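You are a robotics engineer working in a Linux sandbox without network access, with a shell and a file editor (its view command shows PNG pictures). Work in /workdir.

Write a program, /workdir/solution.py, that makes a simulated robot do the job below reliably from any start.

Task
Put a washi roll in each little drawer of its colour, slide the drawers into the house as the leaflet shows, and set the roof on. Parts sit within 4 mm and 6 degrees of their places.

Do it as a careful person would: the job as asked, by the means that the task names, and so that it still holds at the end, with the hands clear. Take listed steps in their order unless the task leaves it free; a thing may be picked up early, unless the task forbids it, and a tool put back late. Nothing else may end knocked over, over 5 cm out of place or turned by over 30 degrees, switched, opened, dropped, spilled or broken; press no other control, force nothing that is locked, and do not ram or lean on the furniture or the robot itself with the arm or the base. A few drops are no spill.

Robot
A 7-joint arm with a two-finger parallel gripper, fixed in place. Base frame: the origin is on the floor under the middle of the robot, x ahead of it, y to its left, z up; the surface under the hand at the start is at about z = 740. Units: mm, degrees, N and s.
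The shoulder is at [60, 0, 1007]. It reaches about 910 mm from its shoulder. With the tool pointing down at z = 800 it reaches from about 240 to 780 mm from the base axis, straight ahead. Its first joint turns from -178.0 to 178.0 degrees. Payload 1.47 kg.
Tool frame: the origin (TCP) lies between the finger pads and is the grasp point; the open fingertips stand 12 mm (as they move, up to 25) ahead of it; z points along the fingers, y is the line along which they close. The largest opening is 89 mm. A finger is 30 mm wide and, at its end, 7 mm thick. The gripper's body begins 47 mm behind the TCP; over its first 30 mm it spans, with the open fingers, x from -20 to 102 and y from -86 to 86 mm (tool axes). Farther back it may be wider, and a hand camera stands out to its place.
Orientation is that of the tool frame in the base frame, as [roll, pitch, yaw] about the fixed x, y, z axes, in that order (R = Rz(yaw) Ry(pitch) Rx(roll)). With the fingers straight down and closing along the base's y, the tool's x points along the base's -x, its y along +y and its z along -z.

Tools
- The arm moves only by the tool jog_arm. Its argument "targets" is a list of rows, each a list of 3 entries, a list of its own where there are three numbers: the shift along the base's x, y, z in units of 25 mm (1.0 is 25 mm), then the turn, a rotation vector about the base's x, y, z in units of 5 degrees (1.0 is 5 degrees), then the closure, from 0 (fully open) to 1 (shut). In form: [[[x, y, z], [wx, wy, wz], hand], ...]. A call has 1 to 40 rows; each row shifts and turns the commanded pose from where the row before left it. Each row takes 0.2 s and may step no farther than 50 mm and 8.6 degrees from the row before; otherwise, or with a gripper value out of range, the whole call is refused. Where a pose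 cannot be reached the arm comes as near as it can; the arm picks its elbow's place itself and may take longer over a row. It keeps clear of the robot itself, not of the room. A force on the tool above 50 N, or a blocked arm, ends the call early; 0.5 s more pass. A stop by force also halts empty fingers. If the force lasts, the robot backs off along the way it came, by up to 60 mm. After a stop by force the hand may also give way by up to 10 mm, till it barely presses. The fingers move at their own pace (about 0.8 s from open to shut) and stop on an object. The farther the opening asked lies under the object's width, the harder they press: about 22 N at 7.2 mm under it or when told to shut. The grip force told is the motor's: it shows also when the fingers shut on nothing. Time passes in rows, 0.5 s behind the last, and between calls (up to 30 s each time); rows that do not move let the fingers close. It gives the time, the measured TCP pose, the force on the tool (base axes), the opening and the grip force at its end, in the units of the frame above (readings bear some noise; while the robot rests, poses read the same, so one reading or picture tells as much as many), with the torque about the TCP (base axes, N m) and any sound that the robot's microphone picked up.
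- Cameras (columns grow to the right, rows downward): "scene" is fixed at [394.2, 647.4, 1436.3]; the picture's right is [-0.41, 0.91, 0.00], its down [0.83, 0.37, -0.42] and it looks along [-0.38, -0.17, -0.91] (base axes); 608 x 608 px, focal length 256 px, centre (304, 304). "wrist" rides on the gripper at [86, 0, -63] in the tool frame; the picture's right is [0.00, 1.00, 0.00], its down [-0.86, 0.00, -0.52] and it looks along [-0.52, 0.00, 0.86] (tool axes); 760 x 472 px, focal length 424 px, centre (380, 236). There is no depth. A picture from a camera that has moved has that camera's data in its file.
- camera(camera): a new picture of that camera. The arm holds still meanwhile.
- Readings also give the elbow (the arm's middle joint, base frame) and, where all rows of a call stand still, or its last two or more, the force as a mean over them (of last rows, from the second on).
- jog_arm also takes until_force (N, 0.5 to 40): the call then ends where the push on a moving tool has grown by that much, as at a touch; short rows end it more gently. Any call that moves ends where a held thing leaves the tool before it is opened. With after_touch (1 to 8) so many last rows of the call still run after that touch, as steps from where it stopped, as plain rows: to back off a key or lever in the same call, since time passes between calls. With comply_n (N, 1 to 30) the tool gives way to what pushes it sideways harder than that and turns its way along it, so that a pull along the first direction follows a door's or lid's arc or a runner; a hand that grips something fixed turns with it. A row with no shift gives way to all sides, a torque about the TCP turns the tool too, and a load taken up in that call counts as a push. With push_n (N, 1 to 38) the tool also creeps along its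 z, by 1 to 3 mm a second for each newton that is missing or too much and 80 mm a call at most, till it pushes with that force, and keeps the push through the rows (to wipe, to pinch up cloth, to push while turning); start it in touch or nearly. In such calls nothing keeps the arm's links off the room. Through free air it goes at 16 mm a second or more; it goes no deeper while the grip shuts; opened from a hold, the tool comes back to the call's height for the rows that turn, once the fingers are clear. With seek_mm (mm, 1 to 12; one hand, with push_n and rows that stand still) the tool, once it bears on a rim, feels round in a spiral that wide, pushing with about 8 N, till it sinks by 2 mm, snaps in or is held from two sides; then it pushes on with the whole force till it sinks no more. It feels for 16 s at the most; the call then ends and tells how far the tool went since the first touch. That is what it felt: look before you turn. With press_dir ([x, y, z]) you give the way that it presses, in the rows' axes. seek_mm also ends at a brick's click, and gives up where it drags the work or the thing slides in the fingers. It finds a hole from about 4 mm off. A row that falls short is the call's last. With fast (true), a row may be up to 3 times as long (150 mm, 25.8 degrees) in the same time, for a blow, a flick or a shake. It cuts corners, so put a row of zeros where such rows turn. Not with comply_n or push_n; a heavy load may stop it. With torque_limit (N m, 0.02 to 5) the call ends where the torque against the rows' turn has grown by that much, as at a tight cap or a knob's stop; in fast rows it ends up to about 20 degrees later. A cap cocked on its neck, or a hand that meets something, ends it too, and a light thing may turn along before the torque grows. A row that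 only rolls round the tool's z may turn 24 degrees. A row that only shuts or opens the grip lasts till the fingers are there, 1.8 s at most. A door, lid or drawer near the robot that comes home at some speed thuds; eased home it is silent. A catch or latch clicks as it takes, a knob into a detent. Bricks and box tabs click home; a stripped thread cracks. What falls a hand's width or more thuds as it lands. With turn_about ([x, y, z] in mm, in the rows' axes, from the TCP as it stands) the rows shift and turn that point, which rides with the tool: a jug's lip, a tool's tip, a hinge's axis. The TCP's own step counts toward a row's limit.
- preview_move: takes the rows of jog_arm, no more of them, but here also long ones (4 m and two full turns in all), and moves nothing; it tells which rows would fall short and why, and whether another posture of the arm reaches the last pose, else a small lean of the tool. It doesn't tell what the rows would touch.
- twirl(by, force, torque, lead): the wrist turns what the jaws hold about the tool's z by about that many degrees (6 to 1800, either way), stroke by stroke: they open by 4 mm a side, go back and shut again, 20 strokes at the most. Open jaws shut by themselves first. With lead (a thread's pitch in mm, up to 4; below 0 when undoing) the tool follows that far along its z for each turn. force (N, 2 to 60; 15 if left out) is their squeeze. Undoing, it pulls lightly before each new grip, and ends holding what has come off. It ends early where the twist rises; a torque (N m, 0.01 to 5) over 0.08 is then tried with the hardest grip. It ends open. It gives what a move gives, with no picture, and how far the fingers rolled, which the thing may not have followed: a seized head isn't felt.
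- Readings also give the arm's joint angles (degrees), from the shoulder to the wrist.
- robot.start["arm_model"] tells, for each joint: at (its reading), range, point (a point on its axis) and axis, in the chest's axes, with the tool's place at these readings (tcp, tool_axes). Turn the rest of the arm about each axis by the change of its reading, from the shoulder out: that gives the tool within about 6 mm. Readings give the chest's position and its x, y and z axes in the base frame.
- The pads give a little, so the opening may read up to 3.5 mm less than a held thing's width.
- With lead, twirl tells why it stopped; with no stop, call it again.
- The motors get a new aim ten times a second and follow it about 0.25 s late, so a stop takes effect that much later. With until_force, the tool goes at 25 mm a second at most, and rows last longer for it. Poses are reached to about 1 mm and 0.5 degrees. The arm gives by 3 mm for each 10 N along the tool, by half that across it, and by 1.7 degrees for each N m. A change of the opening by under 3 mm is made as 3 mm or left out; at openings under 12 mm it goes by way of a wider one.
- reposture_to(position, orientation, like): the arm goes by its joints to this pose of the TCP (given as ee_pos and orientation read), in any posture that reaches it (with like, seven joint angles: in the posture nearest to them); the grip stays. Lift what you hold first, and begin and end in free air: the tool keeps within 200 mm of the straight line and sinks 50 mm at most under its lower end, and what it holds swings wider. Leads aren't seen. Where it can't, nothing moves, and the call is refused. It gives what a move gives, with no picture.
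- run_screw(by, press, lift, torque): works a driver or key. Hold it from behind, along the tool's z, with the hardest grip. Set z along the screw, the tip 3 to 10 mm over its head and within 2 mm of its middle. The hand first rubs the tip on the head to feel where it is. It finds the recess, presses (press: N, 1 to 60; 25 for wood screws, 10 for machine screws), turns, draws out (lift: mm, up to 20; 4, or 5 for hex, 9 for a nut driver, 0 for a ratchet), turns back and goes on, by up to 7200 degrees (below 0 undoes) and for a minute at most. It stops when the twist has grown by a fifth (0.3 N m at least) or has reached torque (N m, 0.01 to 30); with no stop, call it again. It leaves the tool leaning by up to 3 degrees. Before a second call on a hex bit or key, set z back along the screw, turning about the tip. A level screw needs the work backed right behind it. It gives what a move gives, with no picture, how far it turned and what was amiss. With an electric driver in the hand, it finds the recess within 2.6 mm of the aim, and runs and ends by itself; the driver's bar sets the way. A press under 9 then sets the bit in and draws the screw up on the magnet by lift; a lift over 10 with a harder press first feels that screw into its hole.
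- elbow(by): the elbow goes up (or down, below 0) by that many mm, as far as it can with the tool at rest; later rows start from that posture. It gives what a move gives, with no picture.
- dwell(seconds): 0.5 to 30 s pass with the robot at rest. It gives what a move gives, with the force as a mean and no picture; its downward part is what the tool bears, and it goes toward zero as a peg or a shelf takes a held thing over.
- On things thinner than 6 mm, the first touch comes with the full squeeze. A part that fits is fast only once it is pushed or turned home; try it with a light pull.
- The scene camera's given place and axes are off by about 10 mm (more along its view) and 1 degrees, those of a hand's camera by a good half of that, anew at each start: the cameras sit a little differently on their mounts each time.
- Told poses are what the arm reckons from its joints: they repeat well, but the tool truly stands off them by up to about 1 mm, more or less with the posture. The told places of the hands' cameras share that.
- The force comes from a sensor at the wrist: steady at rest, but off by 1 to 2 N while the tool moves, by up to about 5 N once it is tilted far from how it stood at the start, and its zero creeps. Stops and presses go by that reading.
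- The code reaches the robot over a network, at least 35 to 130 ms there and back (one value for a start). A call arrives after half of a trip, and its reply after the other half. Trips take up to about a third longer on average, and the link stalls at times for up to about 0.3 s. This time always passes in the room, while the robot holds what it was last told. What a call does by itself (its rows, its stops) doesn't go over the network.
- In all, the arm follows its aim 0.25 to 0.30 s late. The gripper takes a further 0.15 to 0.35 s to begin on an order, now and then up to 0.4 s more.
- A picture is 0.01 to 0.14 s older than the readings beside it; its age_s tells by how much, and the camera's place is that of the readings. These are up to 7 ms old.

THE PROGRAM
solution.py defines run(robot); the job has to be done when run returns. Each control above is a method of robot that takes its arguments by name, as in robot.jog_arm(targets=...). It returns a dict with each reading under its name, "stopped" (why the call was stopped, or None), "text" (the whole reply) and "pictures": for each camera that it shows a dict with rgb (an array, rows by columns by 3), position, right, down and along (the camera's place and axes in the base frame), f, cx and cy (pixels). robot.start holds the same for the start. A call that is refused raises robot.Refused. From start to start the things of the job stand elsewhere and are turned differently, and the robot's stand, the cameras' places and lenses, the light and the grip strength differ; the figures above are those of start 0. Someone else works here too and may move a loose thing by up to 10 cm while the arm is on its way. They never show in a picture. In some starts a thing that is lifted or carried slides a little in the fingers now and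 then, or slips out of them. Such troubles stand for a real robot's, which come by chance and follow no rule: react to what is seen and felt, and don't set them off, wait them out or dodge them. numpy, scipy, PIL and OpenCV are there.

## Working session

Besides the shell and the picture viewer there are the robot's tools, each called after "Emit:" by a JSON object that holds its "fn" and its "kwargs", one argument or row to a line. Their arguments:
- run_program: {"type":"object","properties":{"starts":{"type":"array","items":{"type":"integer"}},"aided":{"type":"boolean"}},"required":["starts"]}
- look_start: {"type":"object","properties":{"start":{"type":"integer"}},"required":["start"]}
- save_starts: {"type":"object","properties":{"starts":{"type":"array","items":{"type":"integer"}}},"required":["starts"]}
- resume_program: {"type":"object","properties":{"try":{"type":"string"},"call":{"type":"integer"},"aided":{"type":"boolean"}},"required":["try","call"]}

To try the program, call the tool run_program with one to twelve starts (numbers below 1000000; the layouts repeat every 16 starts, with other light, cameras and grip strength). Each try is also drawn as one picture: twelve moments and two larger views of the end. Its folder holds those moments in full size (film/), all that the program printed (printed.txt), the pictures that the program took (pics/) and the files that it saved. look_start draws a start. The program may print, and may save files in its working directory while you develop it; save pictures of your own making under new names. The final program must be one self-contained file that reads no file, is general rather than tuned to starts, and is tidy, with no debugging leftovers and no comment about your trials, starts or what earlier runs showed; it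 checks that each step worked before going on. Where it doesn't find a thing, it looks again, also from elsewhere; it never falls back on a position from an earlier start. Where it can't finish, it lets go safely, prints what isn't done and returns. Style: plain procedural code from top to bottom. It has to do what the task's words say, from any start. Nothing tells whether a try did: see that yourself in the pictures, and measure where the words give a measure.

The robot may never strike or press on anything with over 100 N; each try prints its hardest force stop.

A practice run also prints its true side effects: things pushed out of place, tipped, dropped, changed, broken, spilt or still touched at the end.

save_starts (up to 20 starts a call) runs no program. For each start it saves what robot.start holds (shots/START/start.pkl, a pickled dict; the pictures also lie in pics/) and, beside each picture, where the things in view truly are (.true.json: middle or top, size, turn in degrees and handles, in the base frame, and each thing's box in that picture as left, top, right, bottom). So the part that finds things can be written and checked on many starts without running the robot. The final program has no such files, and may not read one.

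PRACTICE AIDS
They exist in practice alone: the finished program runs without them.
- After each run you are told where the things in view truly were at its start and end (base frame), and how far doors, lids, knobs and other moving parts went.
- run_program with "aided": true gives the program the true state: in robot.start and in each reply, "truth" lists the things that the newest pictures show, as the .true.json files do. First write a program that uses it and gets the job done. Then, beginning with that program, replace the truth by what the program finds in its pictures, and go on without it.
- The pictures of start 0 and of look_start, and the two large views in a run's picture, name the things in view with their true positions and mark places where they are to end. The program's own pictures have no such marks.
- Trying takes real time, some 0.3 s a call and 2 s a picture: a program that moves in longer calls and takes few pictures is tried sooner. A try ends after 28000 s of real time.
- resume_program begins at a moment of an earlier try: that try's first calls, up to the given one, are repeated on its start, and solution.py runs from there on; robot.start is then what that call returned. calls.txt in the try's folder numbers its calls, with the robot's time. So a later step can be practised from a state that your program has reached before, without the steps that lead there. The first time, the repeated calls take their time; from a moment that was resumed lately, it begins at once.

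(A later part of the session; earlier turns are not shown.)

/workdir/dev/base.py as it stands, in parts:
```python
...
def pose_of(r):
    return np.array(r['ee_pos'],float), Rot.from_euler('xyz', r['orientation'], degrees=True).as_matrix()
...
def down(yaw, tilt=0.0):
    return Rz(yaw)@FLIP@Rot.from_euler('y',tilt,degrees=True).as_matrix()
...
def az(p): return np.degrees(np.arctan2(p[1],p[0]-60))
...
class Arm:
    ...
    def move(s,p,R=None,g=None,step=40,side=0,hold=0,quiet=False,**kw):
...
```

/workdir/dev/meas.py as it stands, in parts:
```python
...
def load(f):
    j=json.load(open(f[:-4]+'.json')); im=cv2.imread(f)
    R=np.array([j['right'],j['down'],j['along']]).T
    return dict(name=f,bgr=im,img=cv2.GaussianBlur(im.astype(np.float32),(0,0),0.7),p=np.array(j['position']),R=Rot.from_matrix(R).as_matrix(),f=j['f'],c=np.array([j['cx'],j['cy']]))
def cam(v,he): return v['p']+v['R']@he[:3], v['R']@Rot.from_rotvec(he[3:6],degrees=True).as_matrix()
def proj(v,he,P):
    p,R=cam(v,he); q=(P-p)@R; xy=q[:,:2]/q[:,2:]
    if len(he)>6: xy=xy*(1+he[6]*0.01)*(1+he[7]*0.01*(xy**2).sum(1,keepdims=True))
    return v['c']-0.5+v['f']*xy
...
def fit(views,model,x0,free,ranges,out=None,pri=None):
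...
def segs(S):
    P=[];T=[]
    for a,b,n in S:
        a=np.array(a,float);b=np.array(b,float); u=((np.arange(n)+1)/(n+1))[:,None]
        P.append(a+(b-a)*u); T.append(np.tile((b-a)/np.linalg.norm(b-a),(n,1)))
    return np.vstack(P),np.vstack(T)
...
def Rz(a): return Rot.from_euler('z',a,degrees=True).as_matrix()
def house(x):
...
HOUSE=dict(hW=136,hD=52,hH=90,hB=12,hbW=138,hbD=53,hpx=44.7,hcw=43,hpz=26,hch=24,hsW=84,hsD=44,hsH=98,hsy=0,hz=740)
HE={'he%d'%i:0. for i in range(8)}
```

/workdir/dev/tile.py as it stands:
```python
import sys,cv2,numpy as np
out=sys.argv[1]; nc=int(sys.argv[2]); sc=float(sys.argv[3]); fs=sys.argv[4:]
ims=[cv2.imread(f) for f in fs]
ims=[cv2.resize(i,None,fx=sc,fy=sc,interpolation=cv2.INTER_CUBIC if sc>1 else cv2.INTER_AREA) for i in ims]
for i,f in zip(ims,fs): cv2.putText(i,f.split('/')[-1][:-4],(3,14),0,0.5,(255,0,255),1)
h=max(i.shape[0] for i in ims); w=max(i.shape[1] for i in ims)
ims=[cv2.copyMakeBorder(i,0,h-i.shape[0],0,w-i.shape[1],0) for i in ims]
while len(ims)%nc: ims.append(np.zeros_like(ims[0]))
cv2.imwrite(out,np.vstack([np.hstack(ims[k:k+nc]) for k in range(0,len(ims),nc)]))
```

Emit:
{"fn": "run_program", "kwargs": {
  "starts": [9],
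  "aided": true
}}

```text
start 9: the program ran to its end; ended at 108 s after 80 calls; force stops 0; side effects: none; picture: runs/005_start9/film.png
truly, at the start (base frame, mm): drawer house middle [133.0, 562.0, 789.0], turned -8.0 degrees; teal matchbox tray middle [-213.0, 390.0, 757.0], turned 9.0 degrees; teal washi roll middle [511.0, 463.0, 753.0], turned -108.0 degrees; yellow matchbox tray middle [-58.0, 586.0, 757.0], turned 35.0 degrees; yellow washi roll middle [276.0, 363.0, 753.0], turned -38.0 degrees; pink matchbox tray middle [-166.0, 590.0, 757.0], turned 9.0 degrees; pink washi roll middle [529.0, 355.0, 753.0], turned -112.0 degrees; yellow matchbox tray middle [-297.0, 492.0, 757.0], turned 16.0 degrees; yellow washi roll middle [271.0, 468.0, 753.0], turned 136.0 degrees; pink matchbox tray middle [-245.0, 577.0, 757.0], turned 9.0 degrees; pink washi roll middle [358.0, 460.0, 753.0], turned 5.0 degrees; teal matchbox tray middle [-48.0, 381.0, 757.0], turned 74.0 degrees; teal washi roll middle [326.0, 369.0, 753.0], turned 90.0 degrees; pink matchbox tray middle [-150.0, 496.0, 757.0], turned 9.0 degrees; pink washi roll middle [445.0, 426.0, 753.0], turned -52.0 degrees; teal matchbox tray middle [-289.0, 356.0, 757.0], turned -81.0 degrees
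truly, at the end (base frame, mm): drawer house middle [124.0, 578.0, 789.0], turned -7.0 degrees; teal washi roll middle [511.0, 463.0, 753.0], turned -108.0 degrees; yellow matchbox tray middle [-58.0, 586.0, 757.0], turned 35.0 degrees; yellow washi roll middle [276.0, 363.0, 753.0], turned -38.0 degrees; pink matchbox tray middle [-166.0, 590.0, 757.0], turned 9.0 degrees; pink washi roll middle [529.0, 355.0, 753.0], turned -112.0 degrees; yellow matchbox tray middle [-297.0, 492.0, 757.0], turned 16.0 degrees; yellow washi roll middle [271.0, 468.0, 753.0], turned 136.0 degrees; pink matchbox tray middle [-245.0, 577.0, 757.0], turned 9.0 degrees; pink washi roll middle [358.0, 460.0, 753.0], turned 5.0 degrees; teal washi roll middle [326.0, 369.0, 753.0], turned 90.0 degrees; pink matchbox tray middle [-150.0, 496.0, 757.0], turned 9.0 degrees; pink washi roll middle [445.0, 426.0, 753.0], turned -52.0 degrees; teal matchbox tray middle [-289.0, 356.0, 757.0], turned -81.0 degrees; teal washi roll middle [340.0, 514.0, 753.0], turned 171.0 degrees; yellow matchbox tray middle [-229.0, 483.0, 757.0], turned 9.0 degrees
 20.8, 121.0, -11.7, 39.4, -170.3] F [-0.2, 0.2, -0.2] t 68.5
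move [122.2 487.3 799.3] err [-0.2  0.2 -0.4] [ 0.1  0.1 -0.5] [61.9, 19.9, 21.2, 123.3, -11.3, 38.5, -170.7] F [0.2, 0.6, 0.0] t 71.1
touch 0 88.9 [122.6, 488.2, 752.2] [-0.3, 0.7, 0.7] [-180.0, 0.1, -98.5]
touch 0.25 66.7 [122.5, 487.2, 759.5] [0.0, 0.3, 0.7] [-180.0, 0.1, -98.5]
touch 0.5 44.9 [122.9, 488.0, 763.7] [0.0, 0.5, 0.7] [-180.0, 0.0, -98.6]
touch 0.66 30.0 [122.5, 487.9, 765.0] [0.0, 0.2, 0.2] [-180.0, 0.0, -98.6]
touch 1.0 0.0 [122.5, 487.7, 764.4] [0.1, 0.2, 0.1] [-180.0, 0.0, -98.6]
push house on the plinth
move [126.  512.5 770. ] err [-0.3  0.3 -0.6] [-0.1  0.1 -0.5] [63.9, 27.7, 19.3, 117.2, -14.5, 37.4, -168.7] F [-0.2, 0.3, -0.4] t 95.8
move [126.3 514.5 770. ] err [-0.2 -0.4 -0.5] [-0.  -0.  -0.6] [64.0, 27.8, 19.2, 117.0, -14.6, 37.4, -168.6] F [0.2, 0.4, 0.1] t 97.2
[0.09, 0.25, 0.03]
move [126.6 516.4 770. ] err [-0.2 -0.1 -0.4] [ 0.   0.1 -0.6] [64.0, 28.2, 19.2, 116.4, -14.6, 37.7, -168.6] F [0.3, 0.3, -0.1] t 98.6
[0.21, 0.24, -0.18]
move [126.9 518.4 770. ] err [ 0.  -0.  -0.4] [ 0.   0.1 -0.6] [64.1, 28.5, 19.2, 115.9, -14.7, 37.9, -168.6] F [0.2, 0.4, -0.2] t 100.0
[0.24, 0.45, -0.15]
move [127.2 520.4 770. ] err [-0.1 -0.2 -0.4] [ 0.   0.1 -0.6] [64.2, 28.8, 19.2, 115.5, -14.8, 38.1, -168.6] F [-0.1, -0.2, -0.2] t 101.3
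[-0.05, -0.06, -0.09]
move [127.4 522.4 770. ] err [-0.  -0.3 -0.3] [ 0.   0.1 -0.6] [64.2, 29.1, 19.2, 114.9, -14.8, 38.3, -168.6] F [0.2, 0.2, -0.2] t 102.7
[0.19, 0.15, -0.08]
move [127.7 524.4 770. ] err [ 0.2  0.  -0.3] [ 0.   0.1 -0.6] [64.3, 29.4, 19.1, 114.4, -14.9, 38.5, -168.6] F [0.0, 0.2, 0.2] t 104.1
[-0.12, 0.29, 0.27]
move [128.  526.4 770. ] err [ 0.  -0.2  0. ] [ 0.   0.1 -0.6] [64.3, 29.7, 19.1, 114.0, -14.9, 38.7, -168.6] F [-0.3, 0.3, -0.3] t 105.5
[-0.33, 0.28, -0.07]
{'name': 'drawer house', 'centre': [124.0, 578.0, 789.0], 'size': [138.0, 53.0, 98.0], 'yaw': -7.0, 'tilt': 0, 'foot_top_z': [740.0, 838.0]}
move [125.2 506.5 770. ] err [-0.2 -0.2 -0.2] [-0.  -0.  -0.5] [63.2, 26.7, 19.8, 118.9, -14.8, 36.6, -168.5] F [-0.2, 0.7, -0.2] t 106.3
move [125.2 506.5 870. ] err [ 0.2 -0.3 -0.6] [ 0.   0.1 -0.6] [59.0, 15.6, 25.0, 115.9, -8.3, 50.2, -172.9] F [0.1, 0.1, -0.4] t 107.5
real 49.20801877975464 dict_keys(['stopped', 'text', 'clock', 'ee_pos', 'orientation', 'force', 'moment', 'opening', 'grasp_force', 'joint angles', 'elbow', "joints allow a turn about the tool's z of", 'chest position', 'chest axes', 'truth', 'pictures'])
```

```bash
cd /workdir; cut -c1-230 runs/005_start9/printed.txt; ls runs/005_start9/pics/*.png | xargs -n1 basename | tr '\n' ' '
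```

```text
move [ 97.2 510.9 933.5] err [-0.9 -0.5  0.3] [-0.  -0.2  0.2] [84.8, 4.2, 3.1, 120.1, -7.9, 47.6, -142.4] F [0.1, 0.5, -0.2] t 2.4
move [105.6 557.2 925.2] err [0.1 0.  0.9] [-0.2 -0.1 -0. ] [87.0, 19.1, -1.9, 99.2, 0.5, 61.8, -105.0] F [-0.3, 0.6, 0.0] t 4.4
move [129.3 566.4 928.1] err [-0.6 -1.1 -0.5] [ 0.1 -0.1  0.1] [86.2, 16.3, -6.1, 104.8, 11.6, 52.9, -56.3] F [0.1, 0.5, 0.4] t 6.8
move [146.9 586.1 925.2] err [-0.8 -0.4 -0.6] [-0.3  0.2 -0.2] [96.0, 26.7, -17.9, 89.5, 8.9, 65.4, 16.3] F [0.0, 0.4, 0.0] t 9.5
  SHORT None ["joints allow a turn about the tool's z of: [190.0, -170.0]"]
move [337.7 663.9 895.4] err [-37.3 -16.    5.6] [ 1.  -0.1 -3.8] [72.5, 67.8, -14.3, 21.8, 12.7, 95.0, -9.0] F [-0.2, 0.2, 0.3] t 11.5
move [312.1 641.4 890.2] err [0.1 0.  0.1] [ 0.2 -0.2 -0.2] [69.4, 51.2, -1.7, 53.7, 1.2, 74.9, -61.8] F [-0.2, 0.9, 0.1] t 13.9
move [302.6 624.8 890.2] err [ 0.  -0.3 -0.5] [ 0.2 -0.1  0.2] [65.1, 45.2, 6.2, 64.4, -4.8, 70.5, -99.2] F [0.1, 0.1, 0.7] t 15.5
move [312.1 598.6 890.2] err [-0.5  0.2 -0.1] [0.2 0.1 0.2] [56.5, 40.7, 15.9, 73.2, -11.0, 67.5, -157.2] F [-0.2, 0.4, -0.4] t 17.7
move [ 200.  480. 1000.] err [-0.2  0.  -0.7] [ 0.4 -0.3 -0.2] [60.4, 4.4, 13.9, 106.5, -1.3, 68.8, -95.1] F [-0.2, 0.5, 0.0] t 20.0
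move [ 250.  420. 1150.] err [ 0.3 -0.2 -0.8] [ 0.4  0.  -0.1] [54.8, -1.4, 10.5, 88.6, 0.4, 92.5, -84.5] F [0.4, 0.5, -0.5] t 21.5
move [ 250.  420. 1150.] err [0.3 0.3 0.1] [ 0.2 -0.3  0.2] [72.1, 12.0, 23.1, 88.5, -55.9, 114.2, -61.8] F [-0.3, 0.6, 0.1] t 23.8
move [ 250.  420. 1150.] err [ 0.3 -0.1  0. ] [-0.4  0.1 -0.3] [57.5, -0.7, 8.1, 87.5, 0.0, 93.6, 5.9] F [0.1, 0.3, 0.2] t 28.4
move [ 250.  420. 1150.] err [ 0.   0.1 -0.4] [ 0.1  0.3 -0.1] [55.0, -0.9, 10.4, 87.9, 0.4, 93.1, 95.5] F [-0.1, 0.2, 0.1] t 31.4
move [150. 480. 900.] err [-0.4  0.2  0. ] [ 0.1 -0.  -0.1] [60.9, 8.2, 19.1, 119.1, -3.3, 53.0, 142.0] F [0.5, 0.4, -0.1] t 33.5
dead zone
move [122.6 487.7 850. ] err [-0.1 -0.2 -0.4] [ 0.   0.1 -0.2] [105.8, 14.1, -24.0, 121.5, 8.0, 45.9, 175.1] F [0.0, 0.1, 0.0] t 35.3
move [122.6 487.7 800. ] err [ 0.5 -0.   0. ] [ 0.   0.  -0.2] [103.9, 20.0, -21.7, 123.0, 11.6, 38.9, 172.5] F [0.1, 0.8, 0.1] t 36.3
move [167.1 481.5 800. ] err [-0.   0.  -0.5] [ 0.   0.1 -0.1] [99.4, 20.4, -22.4, 122.7, 12.3, 39.0, 166.7] F [-0.6, 0.6, 0.0] t 37.3
move [ 78. 494. 800.] err [0.5 0.2 0.2] [ 0.1 -0.  -0.3] [114.3, 21.2, -27.0, 122.4, 15.0, 39.4, 175.5] F [0.0, 0.6, 0.6] t 38.4
move [122.6 487.7 800. ] err [-0.4  0.5 -0.1] [0.3 0.4 0.1] [109.5, 15.2, -24.6, 136.6, 21.1, 15.3, 164.9] F [0.0, 0.7, -0.1] t 39.4
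move [122.6 487.7 800. ] err [-0.1  0.7 -0.3] [ 0.4 -0.  -0.3] [123.1, 24.6, -41.5, 122.5, 24.8, 40.9, 175.5] F [0.2, 0.3, -0.4] t 40.8
move [122.6 487.7 800. ] err [-0.1  0.1 -0.4] [ 0.1  0.  -0.4] [66.6, 19.4, 16.3, 123.2, -8.6, 38.4, -150.8] F [-0.2, 0.2, 0.1] t 50.8
move [122.6 487.7 800. ] err [ 0.3  0.5 -0.5] [ 0.1  0.1 -0.4] [62.3, 19.9, 20.7, 123.0, -11.0, 38.6, -171.2] F [-0.2, 0.4, 0.0] t 51.9
accuracy
[122.7, 488.0, 799.7] [179.9, 0.1, -98.5]
[122.7, 488.0, 799.7] [179.9, 0.1, -98.5]
[122.8, 488.0, 799.7] [179.9, 0.1, -98.5]
move [122.9 487.7 800. ] err [-0.2  0.3 -0.3] [ 0.1  0.1 -0.5] [62.4, 19.9, 20.6, 123.1, -11.0, 38.6, -171.0] F [-0.2, 0.3, -0.1] t 55.8
move [123.2 487.7 800. ] err [-0.5  0.3 -0.3] [ 0.1  0.1 -0.5] [62.4, 19.9, 20.6, 123.1, -11.0, 38.6, -171.0] F [-0.2, 0.4, -0.2] t 56.6
move [123.2 488.  800. ] err [-0.4 -0.  -0.3] [ 0.1  0.1 -0.5] [62.4, 19.9, 20.6, 123.1, -11.0, 38.6, -171.0] F [0.2, 0.3, -0.1] t 57.4
move [123.2 488.3 800. ] err [ 0.3  0.6 -0.5] [ 0.1  0.1 -0.5] [62.4, 20.0, 20.6, 122.9, -11.0, 38.7, -171.0] F [-0.1, 0.2, -0.4] t 58.2
move [123.2 488.3 800.3] err [ 0.1  0.5 -0.9] [ 0.1  0.1 -0.5] [62.4, 20.0, 20.6, 122.9, -11.0, 38.7, -171.0] F [0.0, 0.3, -0.4] t 59.0
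move [123.2 488.3 800.6] err [ 0.2  0.5 -1.1] [ 0.1  0.1 -0.5] [62.4, 20.0, 20.6, 122.9, -11.0, 38.7, -171.0] F [0.0, 0.1, -0.5] t 59.7
move [123.2 488.3 800.3] err [ 0.2  0.5 -0.8] [ 0.1  0.1 -0.5] [62.4, 20.0, 20.6, 122.9, -11.0, 38.7, -171.0] F [-0.1, 0.3, -0.4] t 60.5
move [122.2 488.3 800.3] err [-0.4  0.4 -0.7] [ 0.1  0.1 -0.5] [62.5, 19.9, 20.7, 123.0, -11.0, 38.7, -170.8] F [-0.2, 0.3, -0.2] t 61.3
move [122.2 487.3 800.3] err [ 0.4  0.7 -0.8] [ 0.1  0.1 -0.5] [62.4, 19.8, 20.7, 123.1, -11.0, 38.6, -171.0] F [0.1, 0.2, 0.0] t 62.0
move [122.2 487.3 799.3] err [-0.3 -0.  -0.9] [ 0.1  0.1 -0.5] [62.4, 19.8, 20.7, 123.4, -11.0, 38.4, -170.9] F [-0.3, 0.6, 0.3] t 62.8
move [122.2 497.3 799.3] err [-0.2  0.6 -0.2] [ 0.1  0.1 -0.5] [62.9, 21.5, 20.5, 120.8, -11.6, 39.4, -170.4] F [0.2, 0.2, 0.0] t 63.6
move [122.2 487.3 799.3] err [-0.1  0.4 -0.5] [ 0.1  0.1 -0.5] [62.1, 19.9, 20.9, 123.2, -11.2, 38.5, -170.8] F [-0.1, 0.3, -0.1] t 64.4
move [122.2 487.3 799.3] err [-0.1  0.4 -0.5] [ 0.1  0.1 -0.5] [62.1, 19.9, 20.9, 123.2, -11.2, 38.5, -170.8] F [-0.1, 0.3, -0.1] t 65.2
move [122.2 487.3 799.3] err [-0.1  0.5 -0.5] [ 0.1  0.1 -0.5] [62.1, 19.9, 20.9, 123.2, -11.2, 38.5, -170.8] F [-0.1, 0.3, -0.1] t 65.9
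move [122.2 497.3 799.3] err [-0.4 -0.   0. ] [ 0.1  0.1 -0.5] [62.6, 21.4, 20.8, 121.0, -11.7, 39.4, -170.3] F [-0.2, 0.2, -0.2] t 68.5
move [122.2 487.3 799.3] err [-0.2  0.2 -0.4] [ 0.1  0.1 -0.5] [61.9, 19.9, 21.2, 123.3, -11.3, 38.5, -170.7] F [0.2, 0.6, 0.0] t 71.1
touch 0 88.9 [122.6, 488.2, 752.2] [-0.3, 0.7, 0.7] [-180.0, 0.1, -98.5]
touch 0.25 66.7 [122.5, 487.2, 759.5] [0.0, 0.3, 0.7] [-180.0, 0.1, -98.5]
touch 0.5 44.9 [122.9, 488.0, 763.7] [0.0, 0.5, 0.7] [-180.0, 0.0, -98.6]
touch 0.66 30.0 [122.5, 487.9, 765.0] [0.0, 0.2, 0.2] [-180.0, 0.0, -98.6]
touch 1.0 0.0 [122.5, 487.7, 764.4] [0.1, 0.2, 0.1] [-180.0, 0.0, -98.6]
push house on the plinth
move [126.  512.5 770. ] err [-0.3  0.3 -0.6] [-0.1  0.1 -0.5] [63.9, 27.7, 19.3, 117.2, -14.5, 37.4, -168.7] F [-0.2, 0.3, -0.4] t 95.8
move [126.3 514.5 770. ] err [-0.2 -0.4 -0.5] [-0.  -0.  -0.6] [64.0, 27.8, 19.2, 117.0, -14.6, 37.4, -168.6] F [0.2, 0.4, 0.1] t 97.2
[0.09, 0.25, 0.03]
move [126.6 516.4 770. ] err [-0.2 -0.1 -0.4] [ 0.   0.1 -0.6] [64.0, 28.2, 19.2, 116.4, -14.6, 37.7, -168.6] F [0.3, 0.3, -0.1] t 98.6
[0.21, 0.24, -0.18]
move [126.9 518.4 770. ] err [ 0.  -0.  -0.4] [ 0.   0.1 -0.6] [64.1, 28.5, 19.2, 115.9, -14.7, 37.9, -168.6] F [0.2, 0.4, -0.2] t 100.0
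[0.24, 0.45, -0.15]
move [127.2 520.4 770. ] err [-0.1 -0.2 -0.4] [ 0.   0.1 -0.6] [64.2, 28.8, 19.2, 115.5, -14.8, 38.1, -168.6] F [-0.1, -0.2, -0.2] t 101.3
[-0.05, -0.06, -0.09]
move [127.4 522.4 770. ] err [-0.  -0.3 -0.3] [ 0.   0.1 -0.6] [64.2, 29.1, 19.2, 114.9, -14.8, 38.3, -168.6] F [0.2, 0.2, -0.2] t 102.7
[0.19, 0.15, -0.08]
move [127.7 524.4 770. ] err [ 0.2  0.  -0.3] [ 0.   0.1 -0.6] [64.3, 29.4, 19.1, 114.4, -14.9, 38.5, -168.6] F [0.0, 0.2, 0.2] t 104.1
[-0.12, 0.29, 0.27]
move [128.  526.4 770. ] err [ 0.  -0.2  0. ] [ 0.   0.1 -0.6] [64.3, 29.7, 19.1, 114.0, -14.9, 38.7, -168.6] F [-0.3, 0.3, -0.3] t 105.5
[-0.33, 0.28, -0.07]
{'name': 'drawer house', 'centre': [124.0, 578.0, 789.0], 'size': [138.0, 53.0, 98.0], 'yaw': -7.0, 'tilt': 0, 'foot_top_z': [740.0, 838.0]}
move [125.2 506.5 770. ] err [-0.2 -0.2 -0.2] [-0.  -0.  -0.5] [63.2, 26.7, 19.8, 118.9, -14.8, 36.6, -168.5] F [-0.2, 0.7, -0.2] t 106.3
move [125.2 506.5 870. ] err [ 0.2 -0.3 -0.6] [ 0.   0.1 -0.6] [59.0, 15.6, 25.0, 115.9, -8.3, 50.2, -172.9] F [0.1, 0.1, -0.4] t 107.5
real 49.20801877975464 dict_keys(['stopped', 'text', 'clock', 'ee_pos', 'orientation', 'force', 'moment', 'opening', 'grasp_force', 'joint angles', 'elbow', "joints allow a turn about the tool's z of", 'chest position', 'chest axe
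000_scene.png 000_wrist.png 002_wrist.png 004_wrist.png 007_wrist.png 009_wrist.png 011_wrist.png 014_wrist.png 016_wrist.png 018_wrist.png 022_scene.png 024_scene.png 026_scene.png 028_scene.png 065_wrist.png 069_wrist.png 073_wrist.png 076_wrist.png 080_wrist.png 092_wrist.png 
```

```bash
cd /workdir && P=runs/005_start9/pics; python3 dev/tile.py dev/t.png 4 0.8 $P/{022,024,026,028}_scene.png;  python3 dev/tile.py dev/t2.png 3 0.7 $P/{011,014,016,018,065,092}_wrist.png; python3 -c "
import cv2,numpy as np
a=cv2.imread('dev/t.png');b=cv2.imread('dev/t2.png');b=cv2.resize(b,(a.shape[1],int(b.shape[0]*a.shape[1]/b.shape[1])));cv2.imwrite('dev/t.png',np.vstack([a,b]))"
```

```text
(no output)
```

View /workdir/dev/t.png

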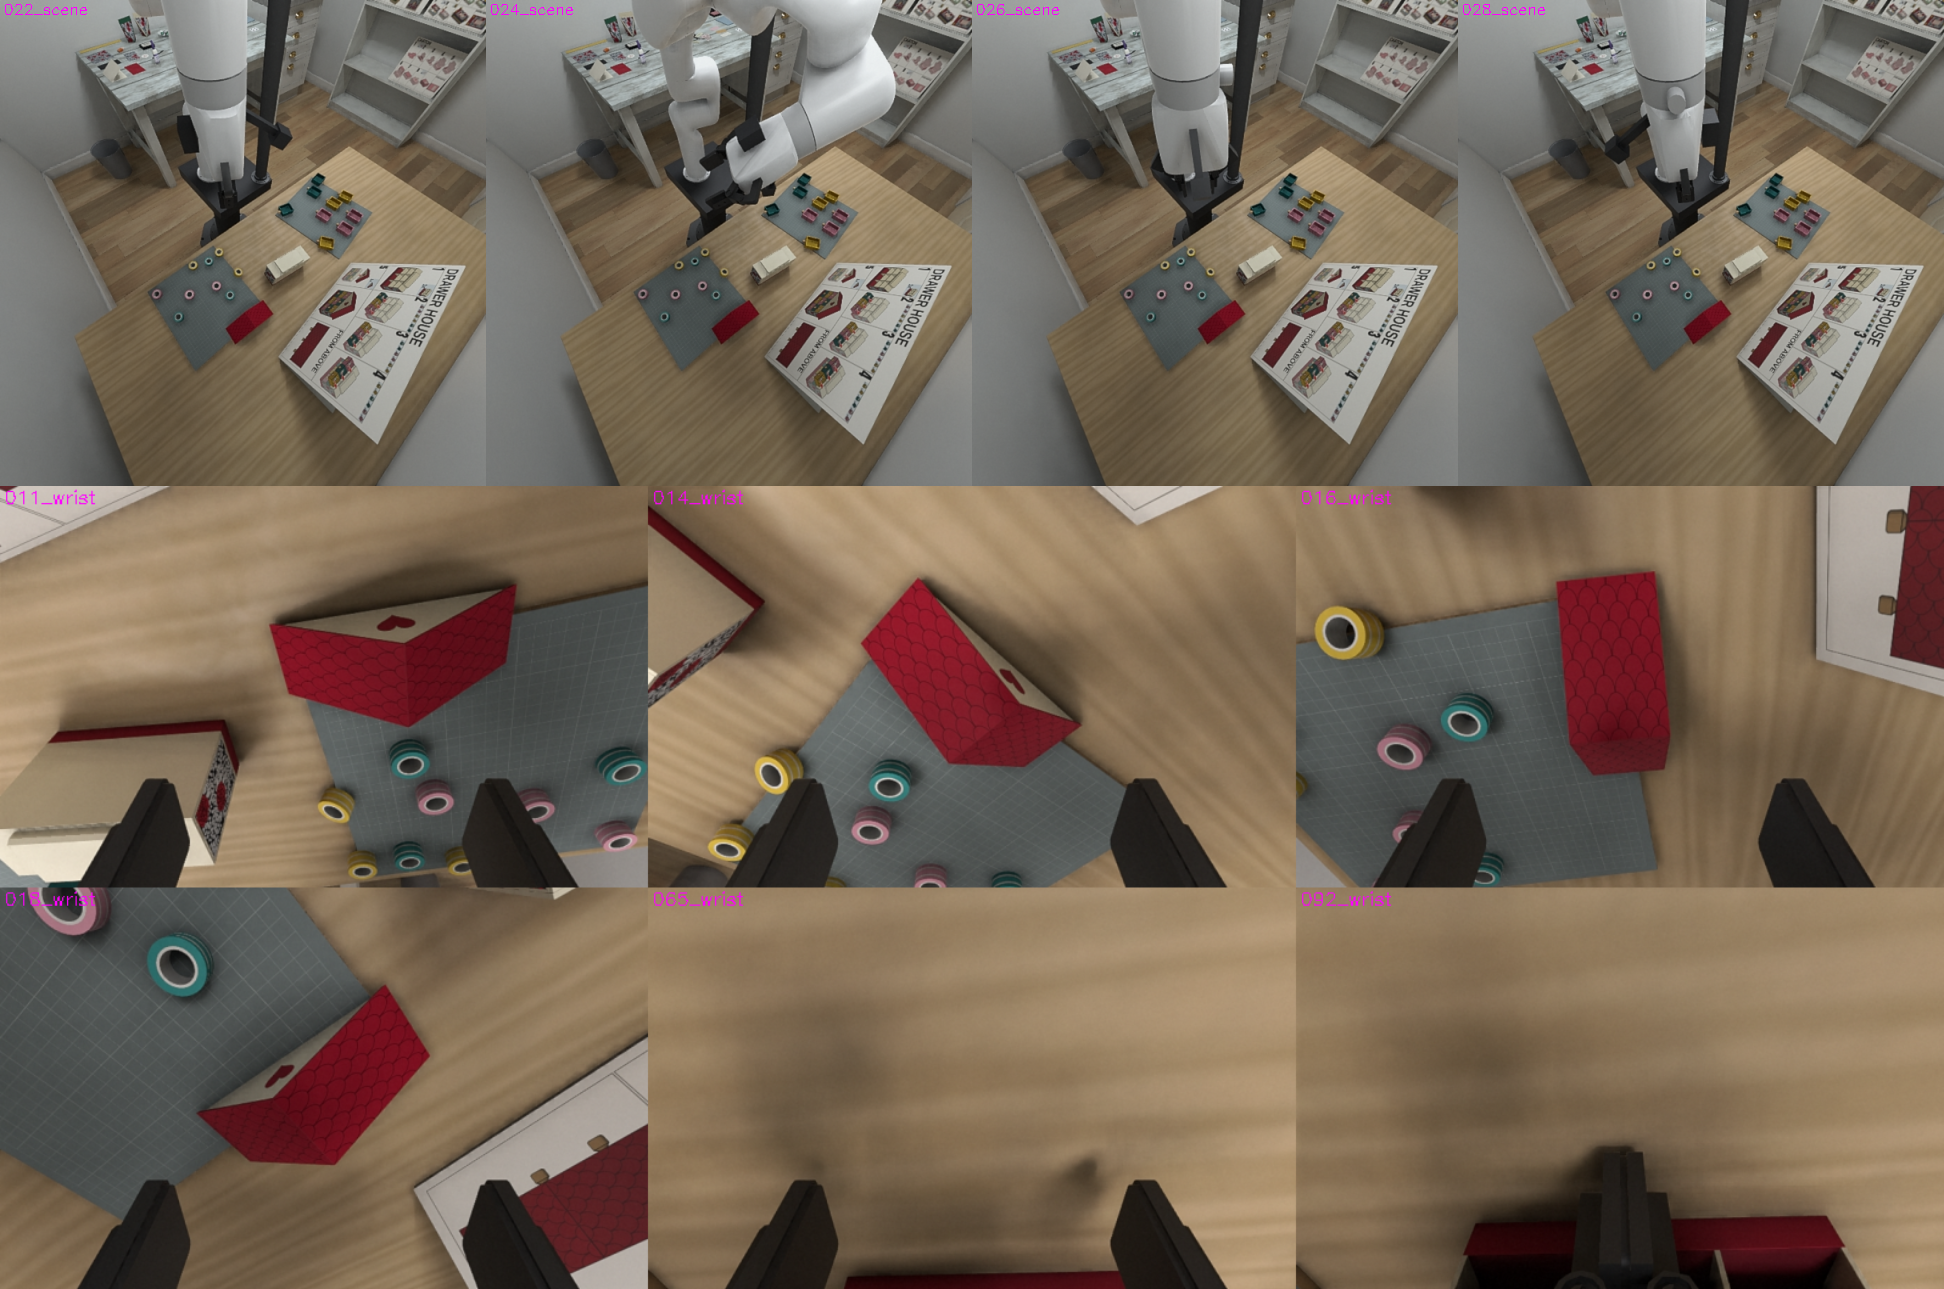

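```bash
cd /workdir/dev && cat > m4.py <<'E'
from meas import *
L=lambda ks:[load(f'../runs/005_start9/pics/{k:03d}_wrist.png') for k in ks]
def house2(x):
    P,T,B,R,t=house(x); return P,T,B,R,t
x=dict(HOUSE,**HE,hx=133,hy=562,hyaw=-8); x.update(hW=137.6,hD=52.4,hH=89.6,hB=14,hbW=137.6,hbD=52.4,hpx=45.2,hcw=43.2,hpz=25.2,hch=23.2,hsW=84,hsD=43.3,hsH=97.7)
V=L((2,4,7,9,11)); hes=['he%d'%i for i in range(6)]
x=fit(V,lambda x:[house(x)],x,hes,[24,16,12,8])
x=fit(V,lambda x:[house(x)],x,hes+['hx','hy','hyaw','hz'],[6,4,3,2])
he={k:x[k] for k in HE}; h=np.array([he['he%d'%i] for i in range(8)]); pickle.dump(he,open('he9.pkl','wb'))
def back(v,u,z):
    p,R=cam(v,h); d=R@np.r_[(np.array(u)+.5-v['c'])/v['f'],1]; return p+d*(z-p[2])/d[2]
V=L((11,14,16,18)); k=760/648
a,b=back(V[0],(270*k,(625-486)*k),746),back(V[0],(516*k,(585-486)*k),746); print(a,b,np.linalg.norm(a-b))
def roof(x):
    W,D,H,e=x['W']/2,x['D']/2,x['H'],x['e']
    S=[((s*W,t*D,e),(0,t*D,H),20) for s in(-1,1) for t in(-1,1)]+[((s*W,-D,e),(s*W,D,e),14) for s in(-1,1)]+[((0,-D,H),(0,D,H),14)]+[((-W+10,t*x['G']/2,0),(W-10,t*x['G']/2,0),20) for t in(-1,1)]
    P,T=segs(S); B=[((-W*(1-u)+1,-x['G']/2+.3,0),(W*(1-u)-1,x['G']/2-.3,H*u)) for u in np.arange(.03,1,.05)]
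    return P,T,B,Rot.from_euler('xyz',[x['rx'],x['ry'],x['yaw']],degrees=True).as_matrix(),np.array([x['x'],x['y'],x['z']])
d=(b-a)/np.linalg.norm(b-a); c=(a+b)/2+np.array([d[1],-d[0],0])*28
y=dict(he,W=np.linalg.norm(a-b),D=56,G=55,H=46,e=0,rx=0,ry=0,yaw=np.degrees(np.arctan2(d[1],d[0])),x=c[0],y=c[1],z=745.7)
y=fit(V,lambda x:[roof(x)],y,['W','D','H','x','y','yaw'],[20,14,10,6])
y=fit(V,lambda x:[roof(x)],y,['W','D','G','H','e','x','y','z','yaw','rx','ry'],[5,4,3,2],out='o')
def circ(c,r,n=36):
    a=np.arange(n)*2*np.pi/n; u,w=np.eye(3)[:2]
    return np.array(c)+r*(np.cos(a)[:,None]*u+np.sin(a)[:,None]*w), -np.sin(a)[:,None]*u+np.cos(a)[:,None]*w
def roll(x,i):
    C=[circ((0,0,x['H']),x[k]) for k in('r0','r1','r2')]+[circ((0,0,0),x['r0'])]
    B=[((-14.8*np.cos(a),-14.8*np.sin(a),0),(14.8*np.cos(a),14.8*np.sin(a),x['H'])) for a in np.arange(.1,1.5,.15)]
    return np.vstack([c[0] for c in C]),np.vstack([c[1] for c in C]),B,np.eye(3),np.array([x['x%d'%i],x['y%d'%i],x['z']])
y=dict(he,H=15,r0=15,r1=10,r2=8,z=745.7,x0=340,y0=514,x1=358,y1=460)
y=fit(V,lambda x:[roll(x,i) for i in range(2)],y,['H','r0','r1','r2','z','x0','y0','x1','y1'],[3,2,2])
v=V[3]; im=cv2.resize(v['bgr'][30:150,150:270],None,fx=4,fy=4,interpolation=cv2.INTER_CUBIC)
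# hand
tl=[]
for k,yaw,g in((22,150,88),(28,-30,45),(26,60,45)):
    v=load(f'../runs/005_start9/pics/{k:03d}_scene.png'); R=Rz(yaw)@np.diag([1.,-1,-1]); s=4
    I=cv2.resize(v['bgr'],None,fx=s,fy=s,interpolation=cv2.INTER_CUBIC)
    for xx in range(-60,121,20):
        for zz in range(-200,21,20):
            P=np.array([[xx,0,zz]]) if k!=26 else np.array([[0,xx-20,zz]])
            u=proj(v,np.zeros(6),P@R.T+[250,420,1150])[0]; cv2.circle(I,tuple(((u+.5)*s).astype(int)),4 if P[0,0]+P[0,1]==0 or zz==0 else 2,(0,0,255),-1)
    tl.append(I[40*s:290*s,180*s:380*s])
cv2.imwrite('t.png',np.hstack(tl)); cv2.imwrite('t2.png',np.hstack([im,cv2.imread('o_011_wrist.png')[150:630,500:1300],cv2.imread('o_018_wrist.png')[200:680,400:1100]]))
E
python3 m4.py; python3 -c "
import cv2,numpy as np
a=cv2.imread('t.png');b=cv2.imread('t2.png');a=cv2.resize(a,(b.shape[1],int(a.shape[0]*b.shape[1]/a.shape[1])));cv2.imwrite('t.png',np.vstack([a,b]))"
```

```text
24 1501 med 1.543
16 1499 med 1.499
12 1496 med 1.471
8 1495 med 1.262
{'he0': -1.5, 'he1': 1.6, 'he2': -2.86, 'he3': 1.11, 'he4': 0.29, 'he5': -0.57}
6 1496 med 0.555
4 1493 med 0.31
3 1484 med 0.267
2 1469 med 0.233
{'he0': -2.53, 'he1': -3.15, 'he2': -5.12, 'he3': -0.14, 'he4': 0.7, 'he5': 0.04, 'hx': 131.91, 'hy': 563.3, 'hyaw': -8.41, 'hz': 740.75}
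[264.98628977 650.14880223 746.        ] [418.12434451 640.41290918 746.        ] 153.4472268351102
20 546 med 0.611
14 545 med 0.579
10 539 med 0.546
6 535 med 0.536
{'W': 154.12, 'D': 57.28, 'H': 52.18, 'x': 340.1, 'y': 618.29, 'yaw': -3.71}
5 540 med 0.342
4 525 med 0.31
3 525 med 0.288
2 523 med 0.251
{'W': 153.64, 'D': 57.2, 'G': 54.14, 'H': 49.1, 'e': -2.45, 'x': 340.05, 'y': 618.35, 'z': 748.66, 'yaw': -3.75, 'rx': 0.1, 'ry': 0.13}
3 961 med 0.365
2 974 med 0.298
2 975 med 0.307
{'H': 14.91, 'r0': 15.0, 'r1': 10.5, 'r2': 8.79, 'z': 746.7, 'x0': 339.18, 'y0': 514.25, 'x1': 356.15, 'y1': 460.29}
```

View /workdir/dev/t.png

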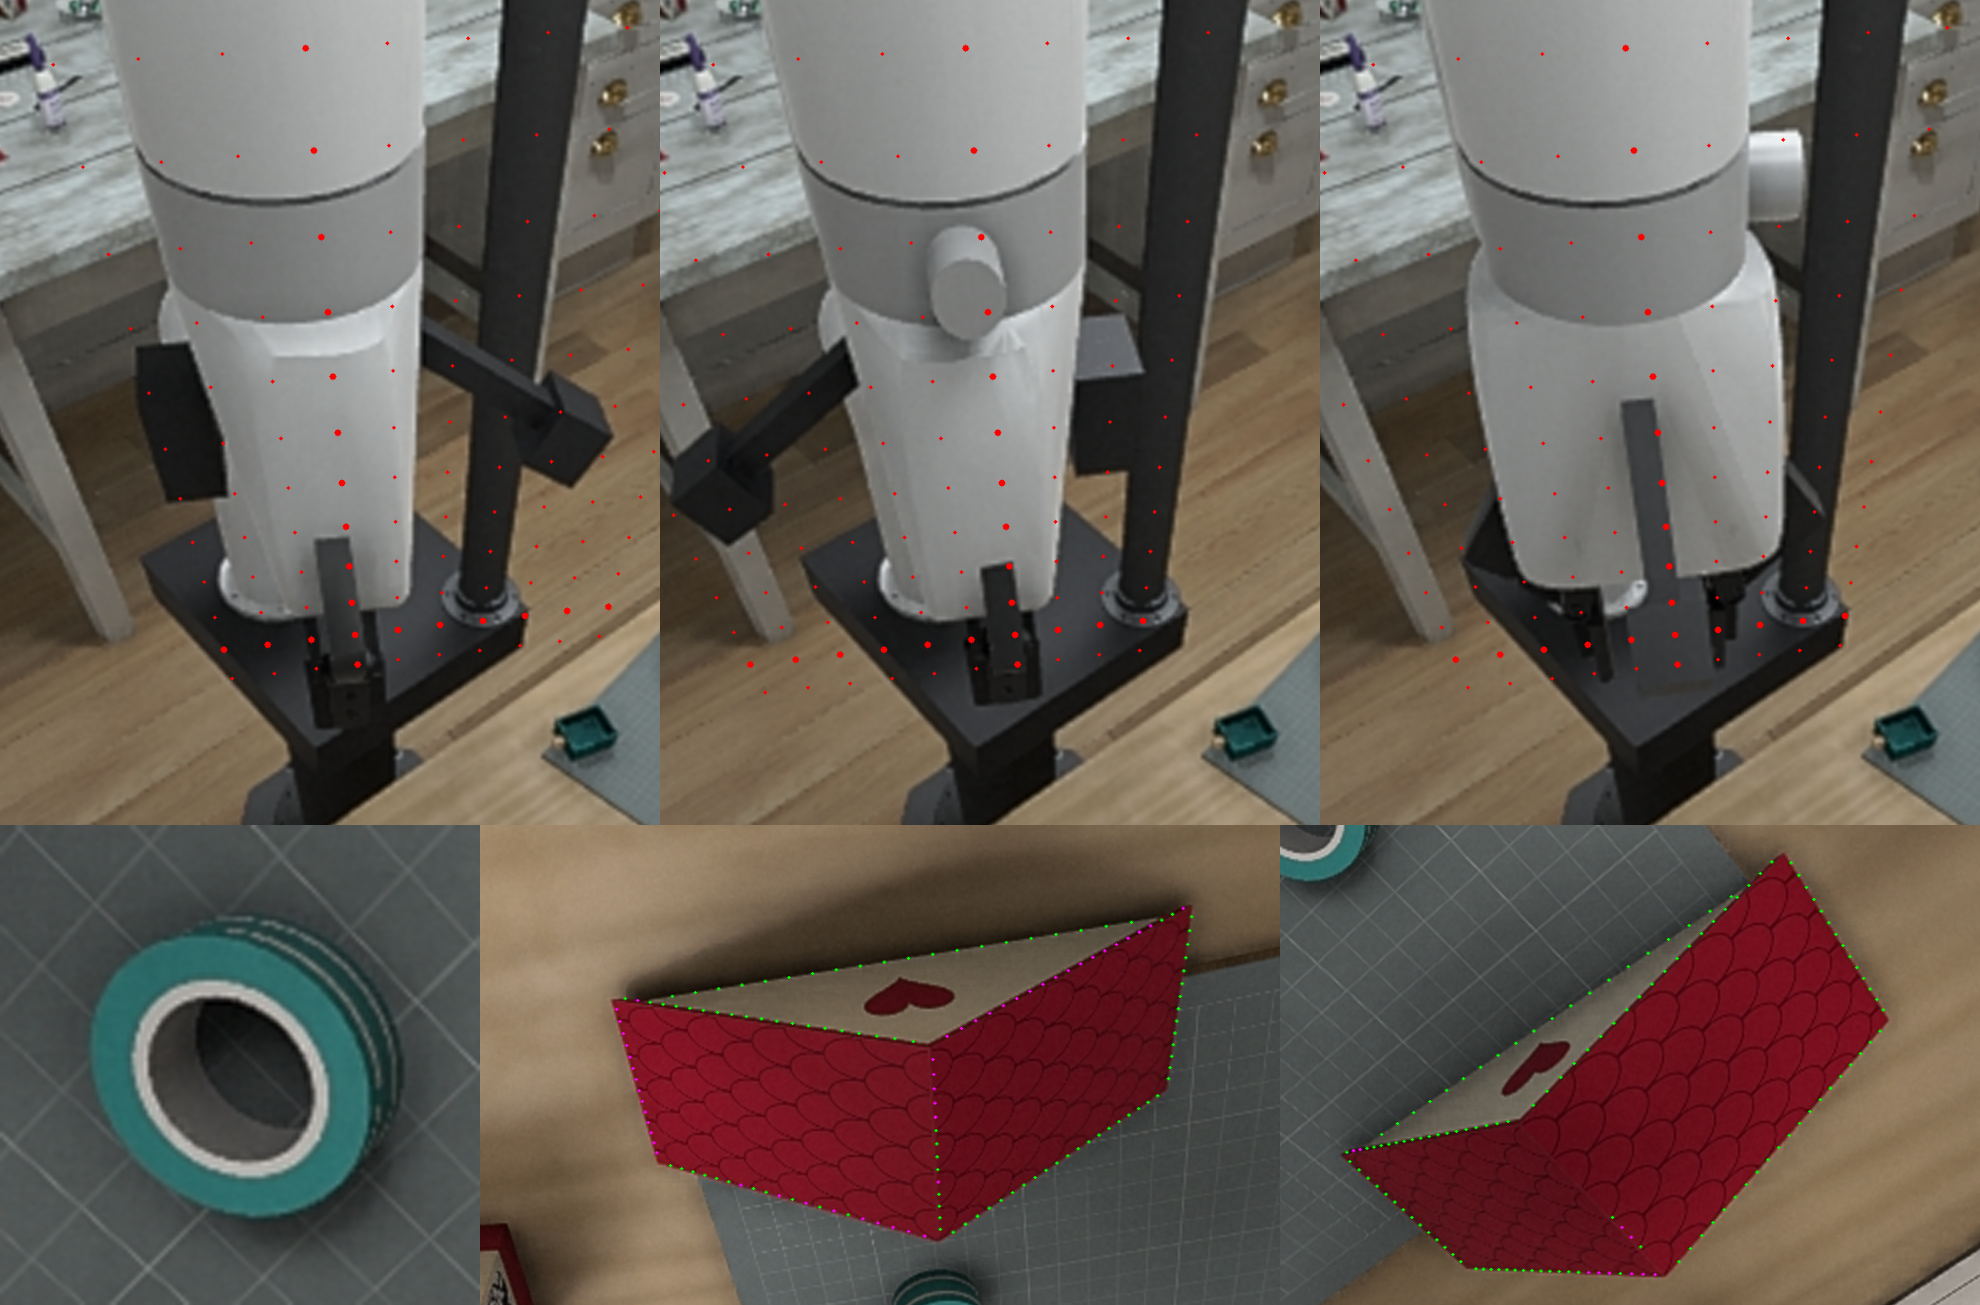

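```bash
cd /workdir
cat dev/base.py > solution.py; cat >> solution.py <<'E'
S=np.array([60,0,1007.])
def stretch(p,R):
    z=R[:,2]; F=p-247*z-S; u=F-(F@z)*z; return np.linalg.norm(F-76*u/np.linalg.norm(u))
def run(robot):
    a=Arm(robot); T=robot.start['truth']; H=np.array(T[0]['centre']); ah=az(H); log=[]
    def cam_pose(target,yaw,dist,tilt):
        R=down(yaw,tilt); return np.array(target,float)-R@np.array([-0.5176,0,0.8555])*dist-R@np.array([86,0,-63]),R
    def shot(tag):
        r=robot.camera(camera='wrist'); log.append(dict(tag=tag,pic=r['pictures']['wrist'],tool=pose_of(a.last),opening=a.last['opening'],truth=r['truth']))
    pol=lambda r,t,z:np.array([60+r*np.cos(np.radians(t)),r*np.sin(np.radians(t)),z])
    rr=robot.preview_move(targets=[[[0,0,-2],[0,0,0],0],[list(pol(500,ah,0)/25),[0,0,0],0]]); print(rr)
    rr=robot.preview_move(targets=[[[0,0,-2],[0,0,0],0]]); print(rr)
    for r,ts in((640,(-52,-17,18,53)),(400,(65,30,-5,-40))):
        for t in ts:
            a.move(*cam_pose(pol(r,ah+t,750),ah+t,420,40 if r>500 else 31)); shot('survey')
    for rho,t in((150,-15),(90,20),(30,-15),(-30,30),(-90,-15),(-150,10)):
        for tilt in range(t,40,5):
            p,R=cam_pose(H+[0,0,10],ah-rho,230,tilt)
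            if stretch(p,R)<625: a.move(p,R); shot('calib'); break
    dr=sorted([t for t in T if 'tray' in t['name']],key=lambda t:-t['tilt'])[:4]; ro=sorted([t for t in T if 'roll' in t['name']],key=lambda t:-t['tilt'])[:3]
    for t in dr+ro:
        c=np.array(t['centre']); yaw=t['yaw']-90 if 'tray' in t['name'] else az(c)
        for tilt in ([-10,0,10,-20] if 'tray' in t['name'] else [0,10,20,30]):
            R=down(yaw,tilt); p=c+[0,0,72]-R[:,2]*22+(R[:,0]*[16,16,0] if 'tray' in t['name'] else 0)
            if stretch(p+[0,0,45],R)<628:
                a.move(np.r_[a.p[:2],max(a.p[2],895)],quiet=True); a.move(p+[0,0,45],R,g=0.35 if 'tray' in t['name'] else 0.5); a.move(p,quiet=True); shot(t['name']); break
    a.move(a.p+[0,0,50])
    for l in log: l['pic']['rgb']=cv2.imencode('.png',l['pic']['rgb'])[1]
    pickle.dump(log,open('log.pkl','wb'))
E
```

```text
(no output)
```

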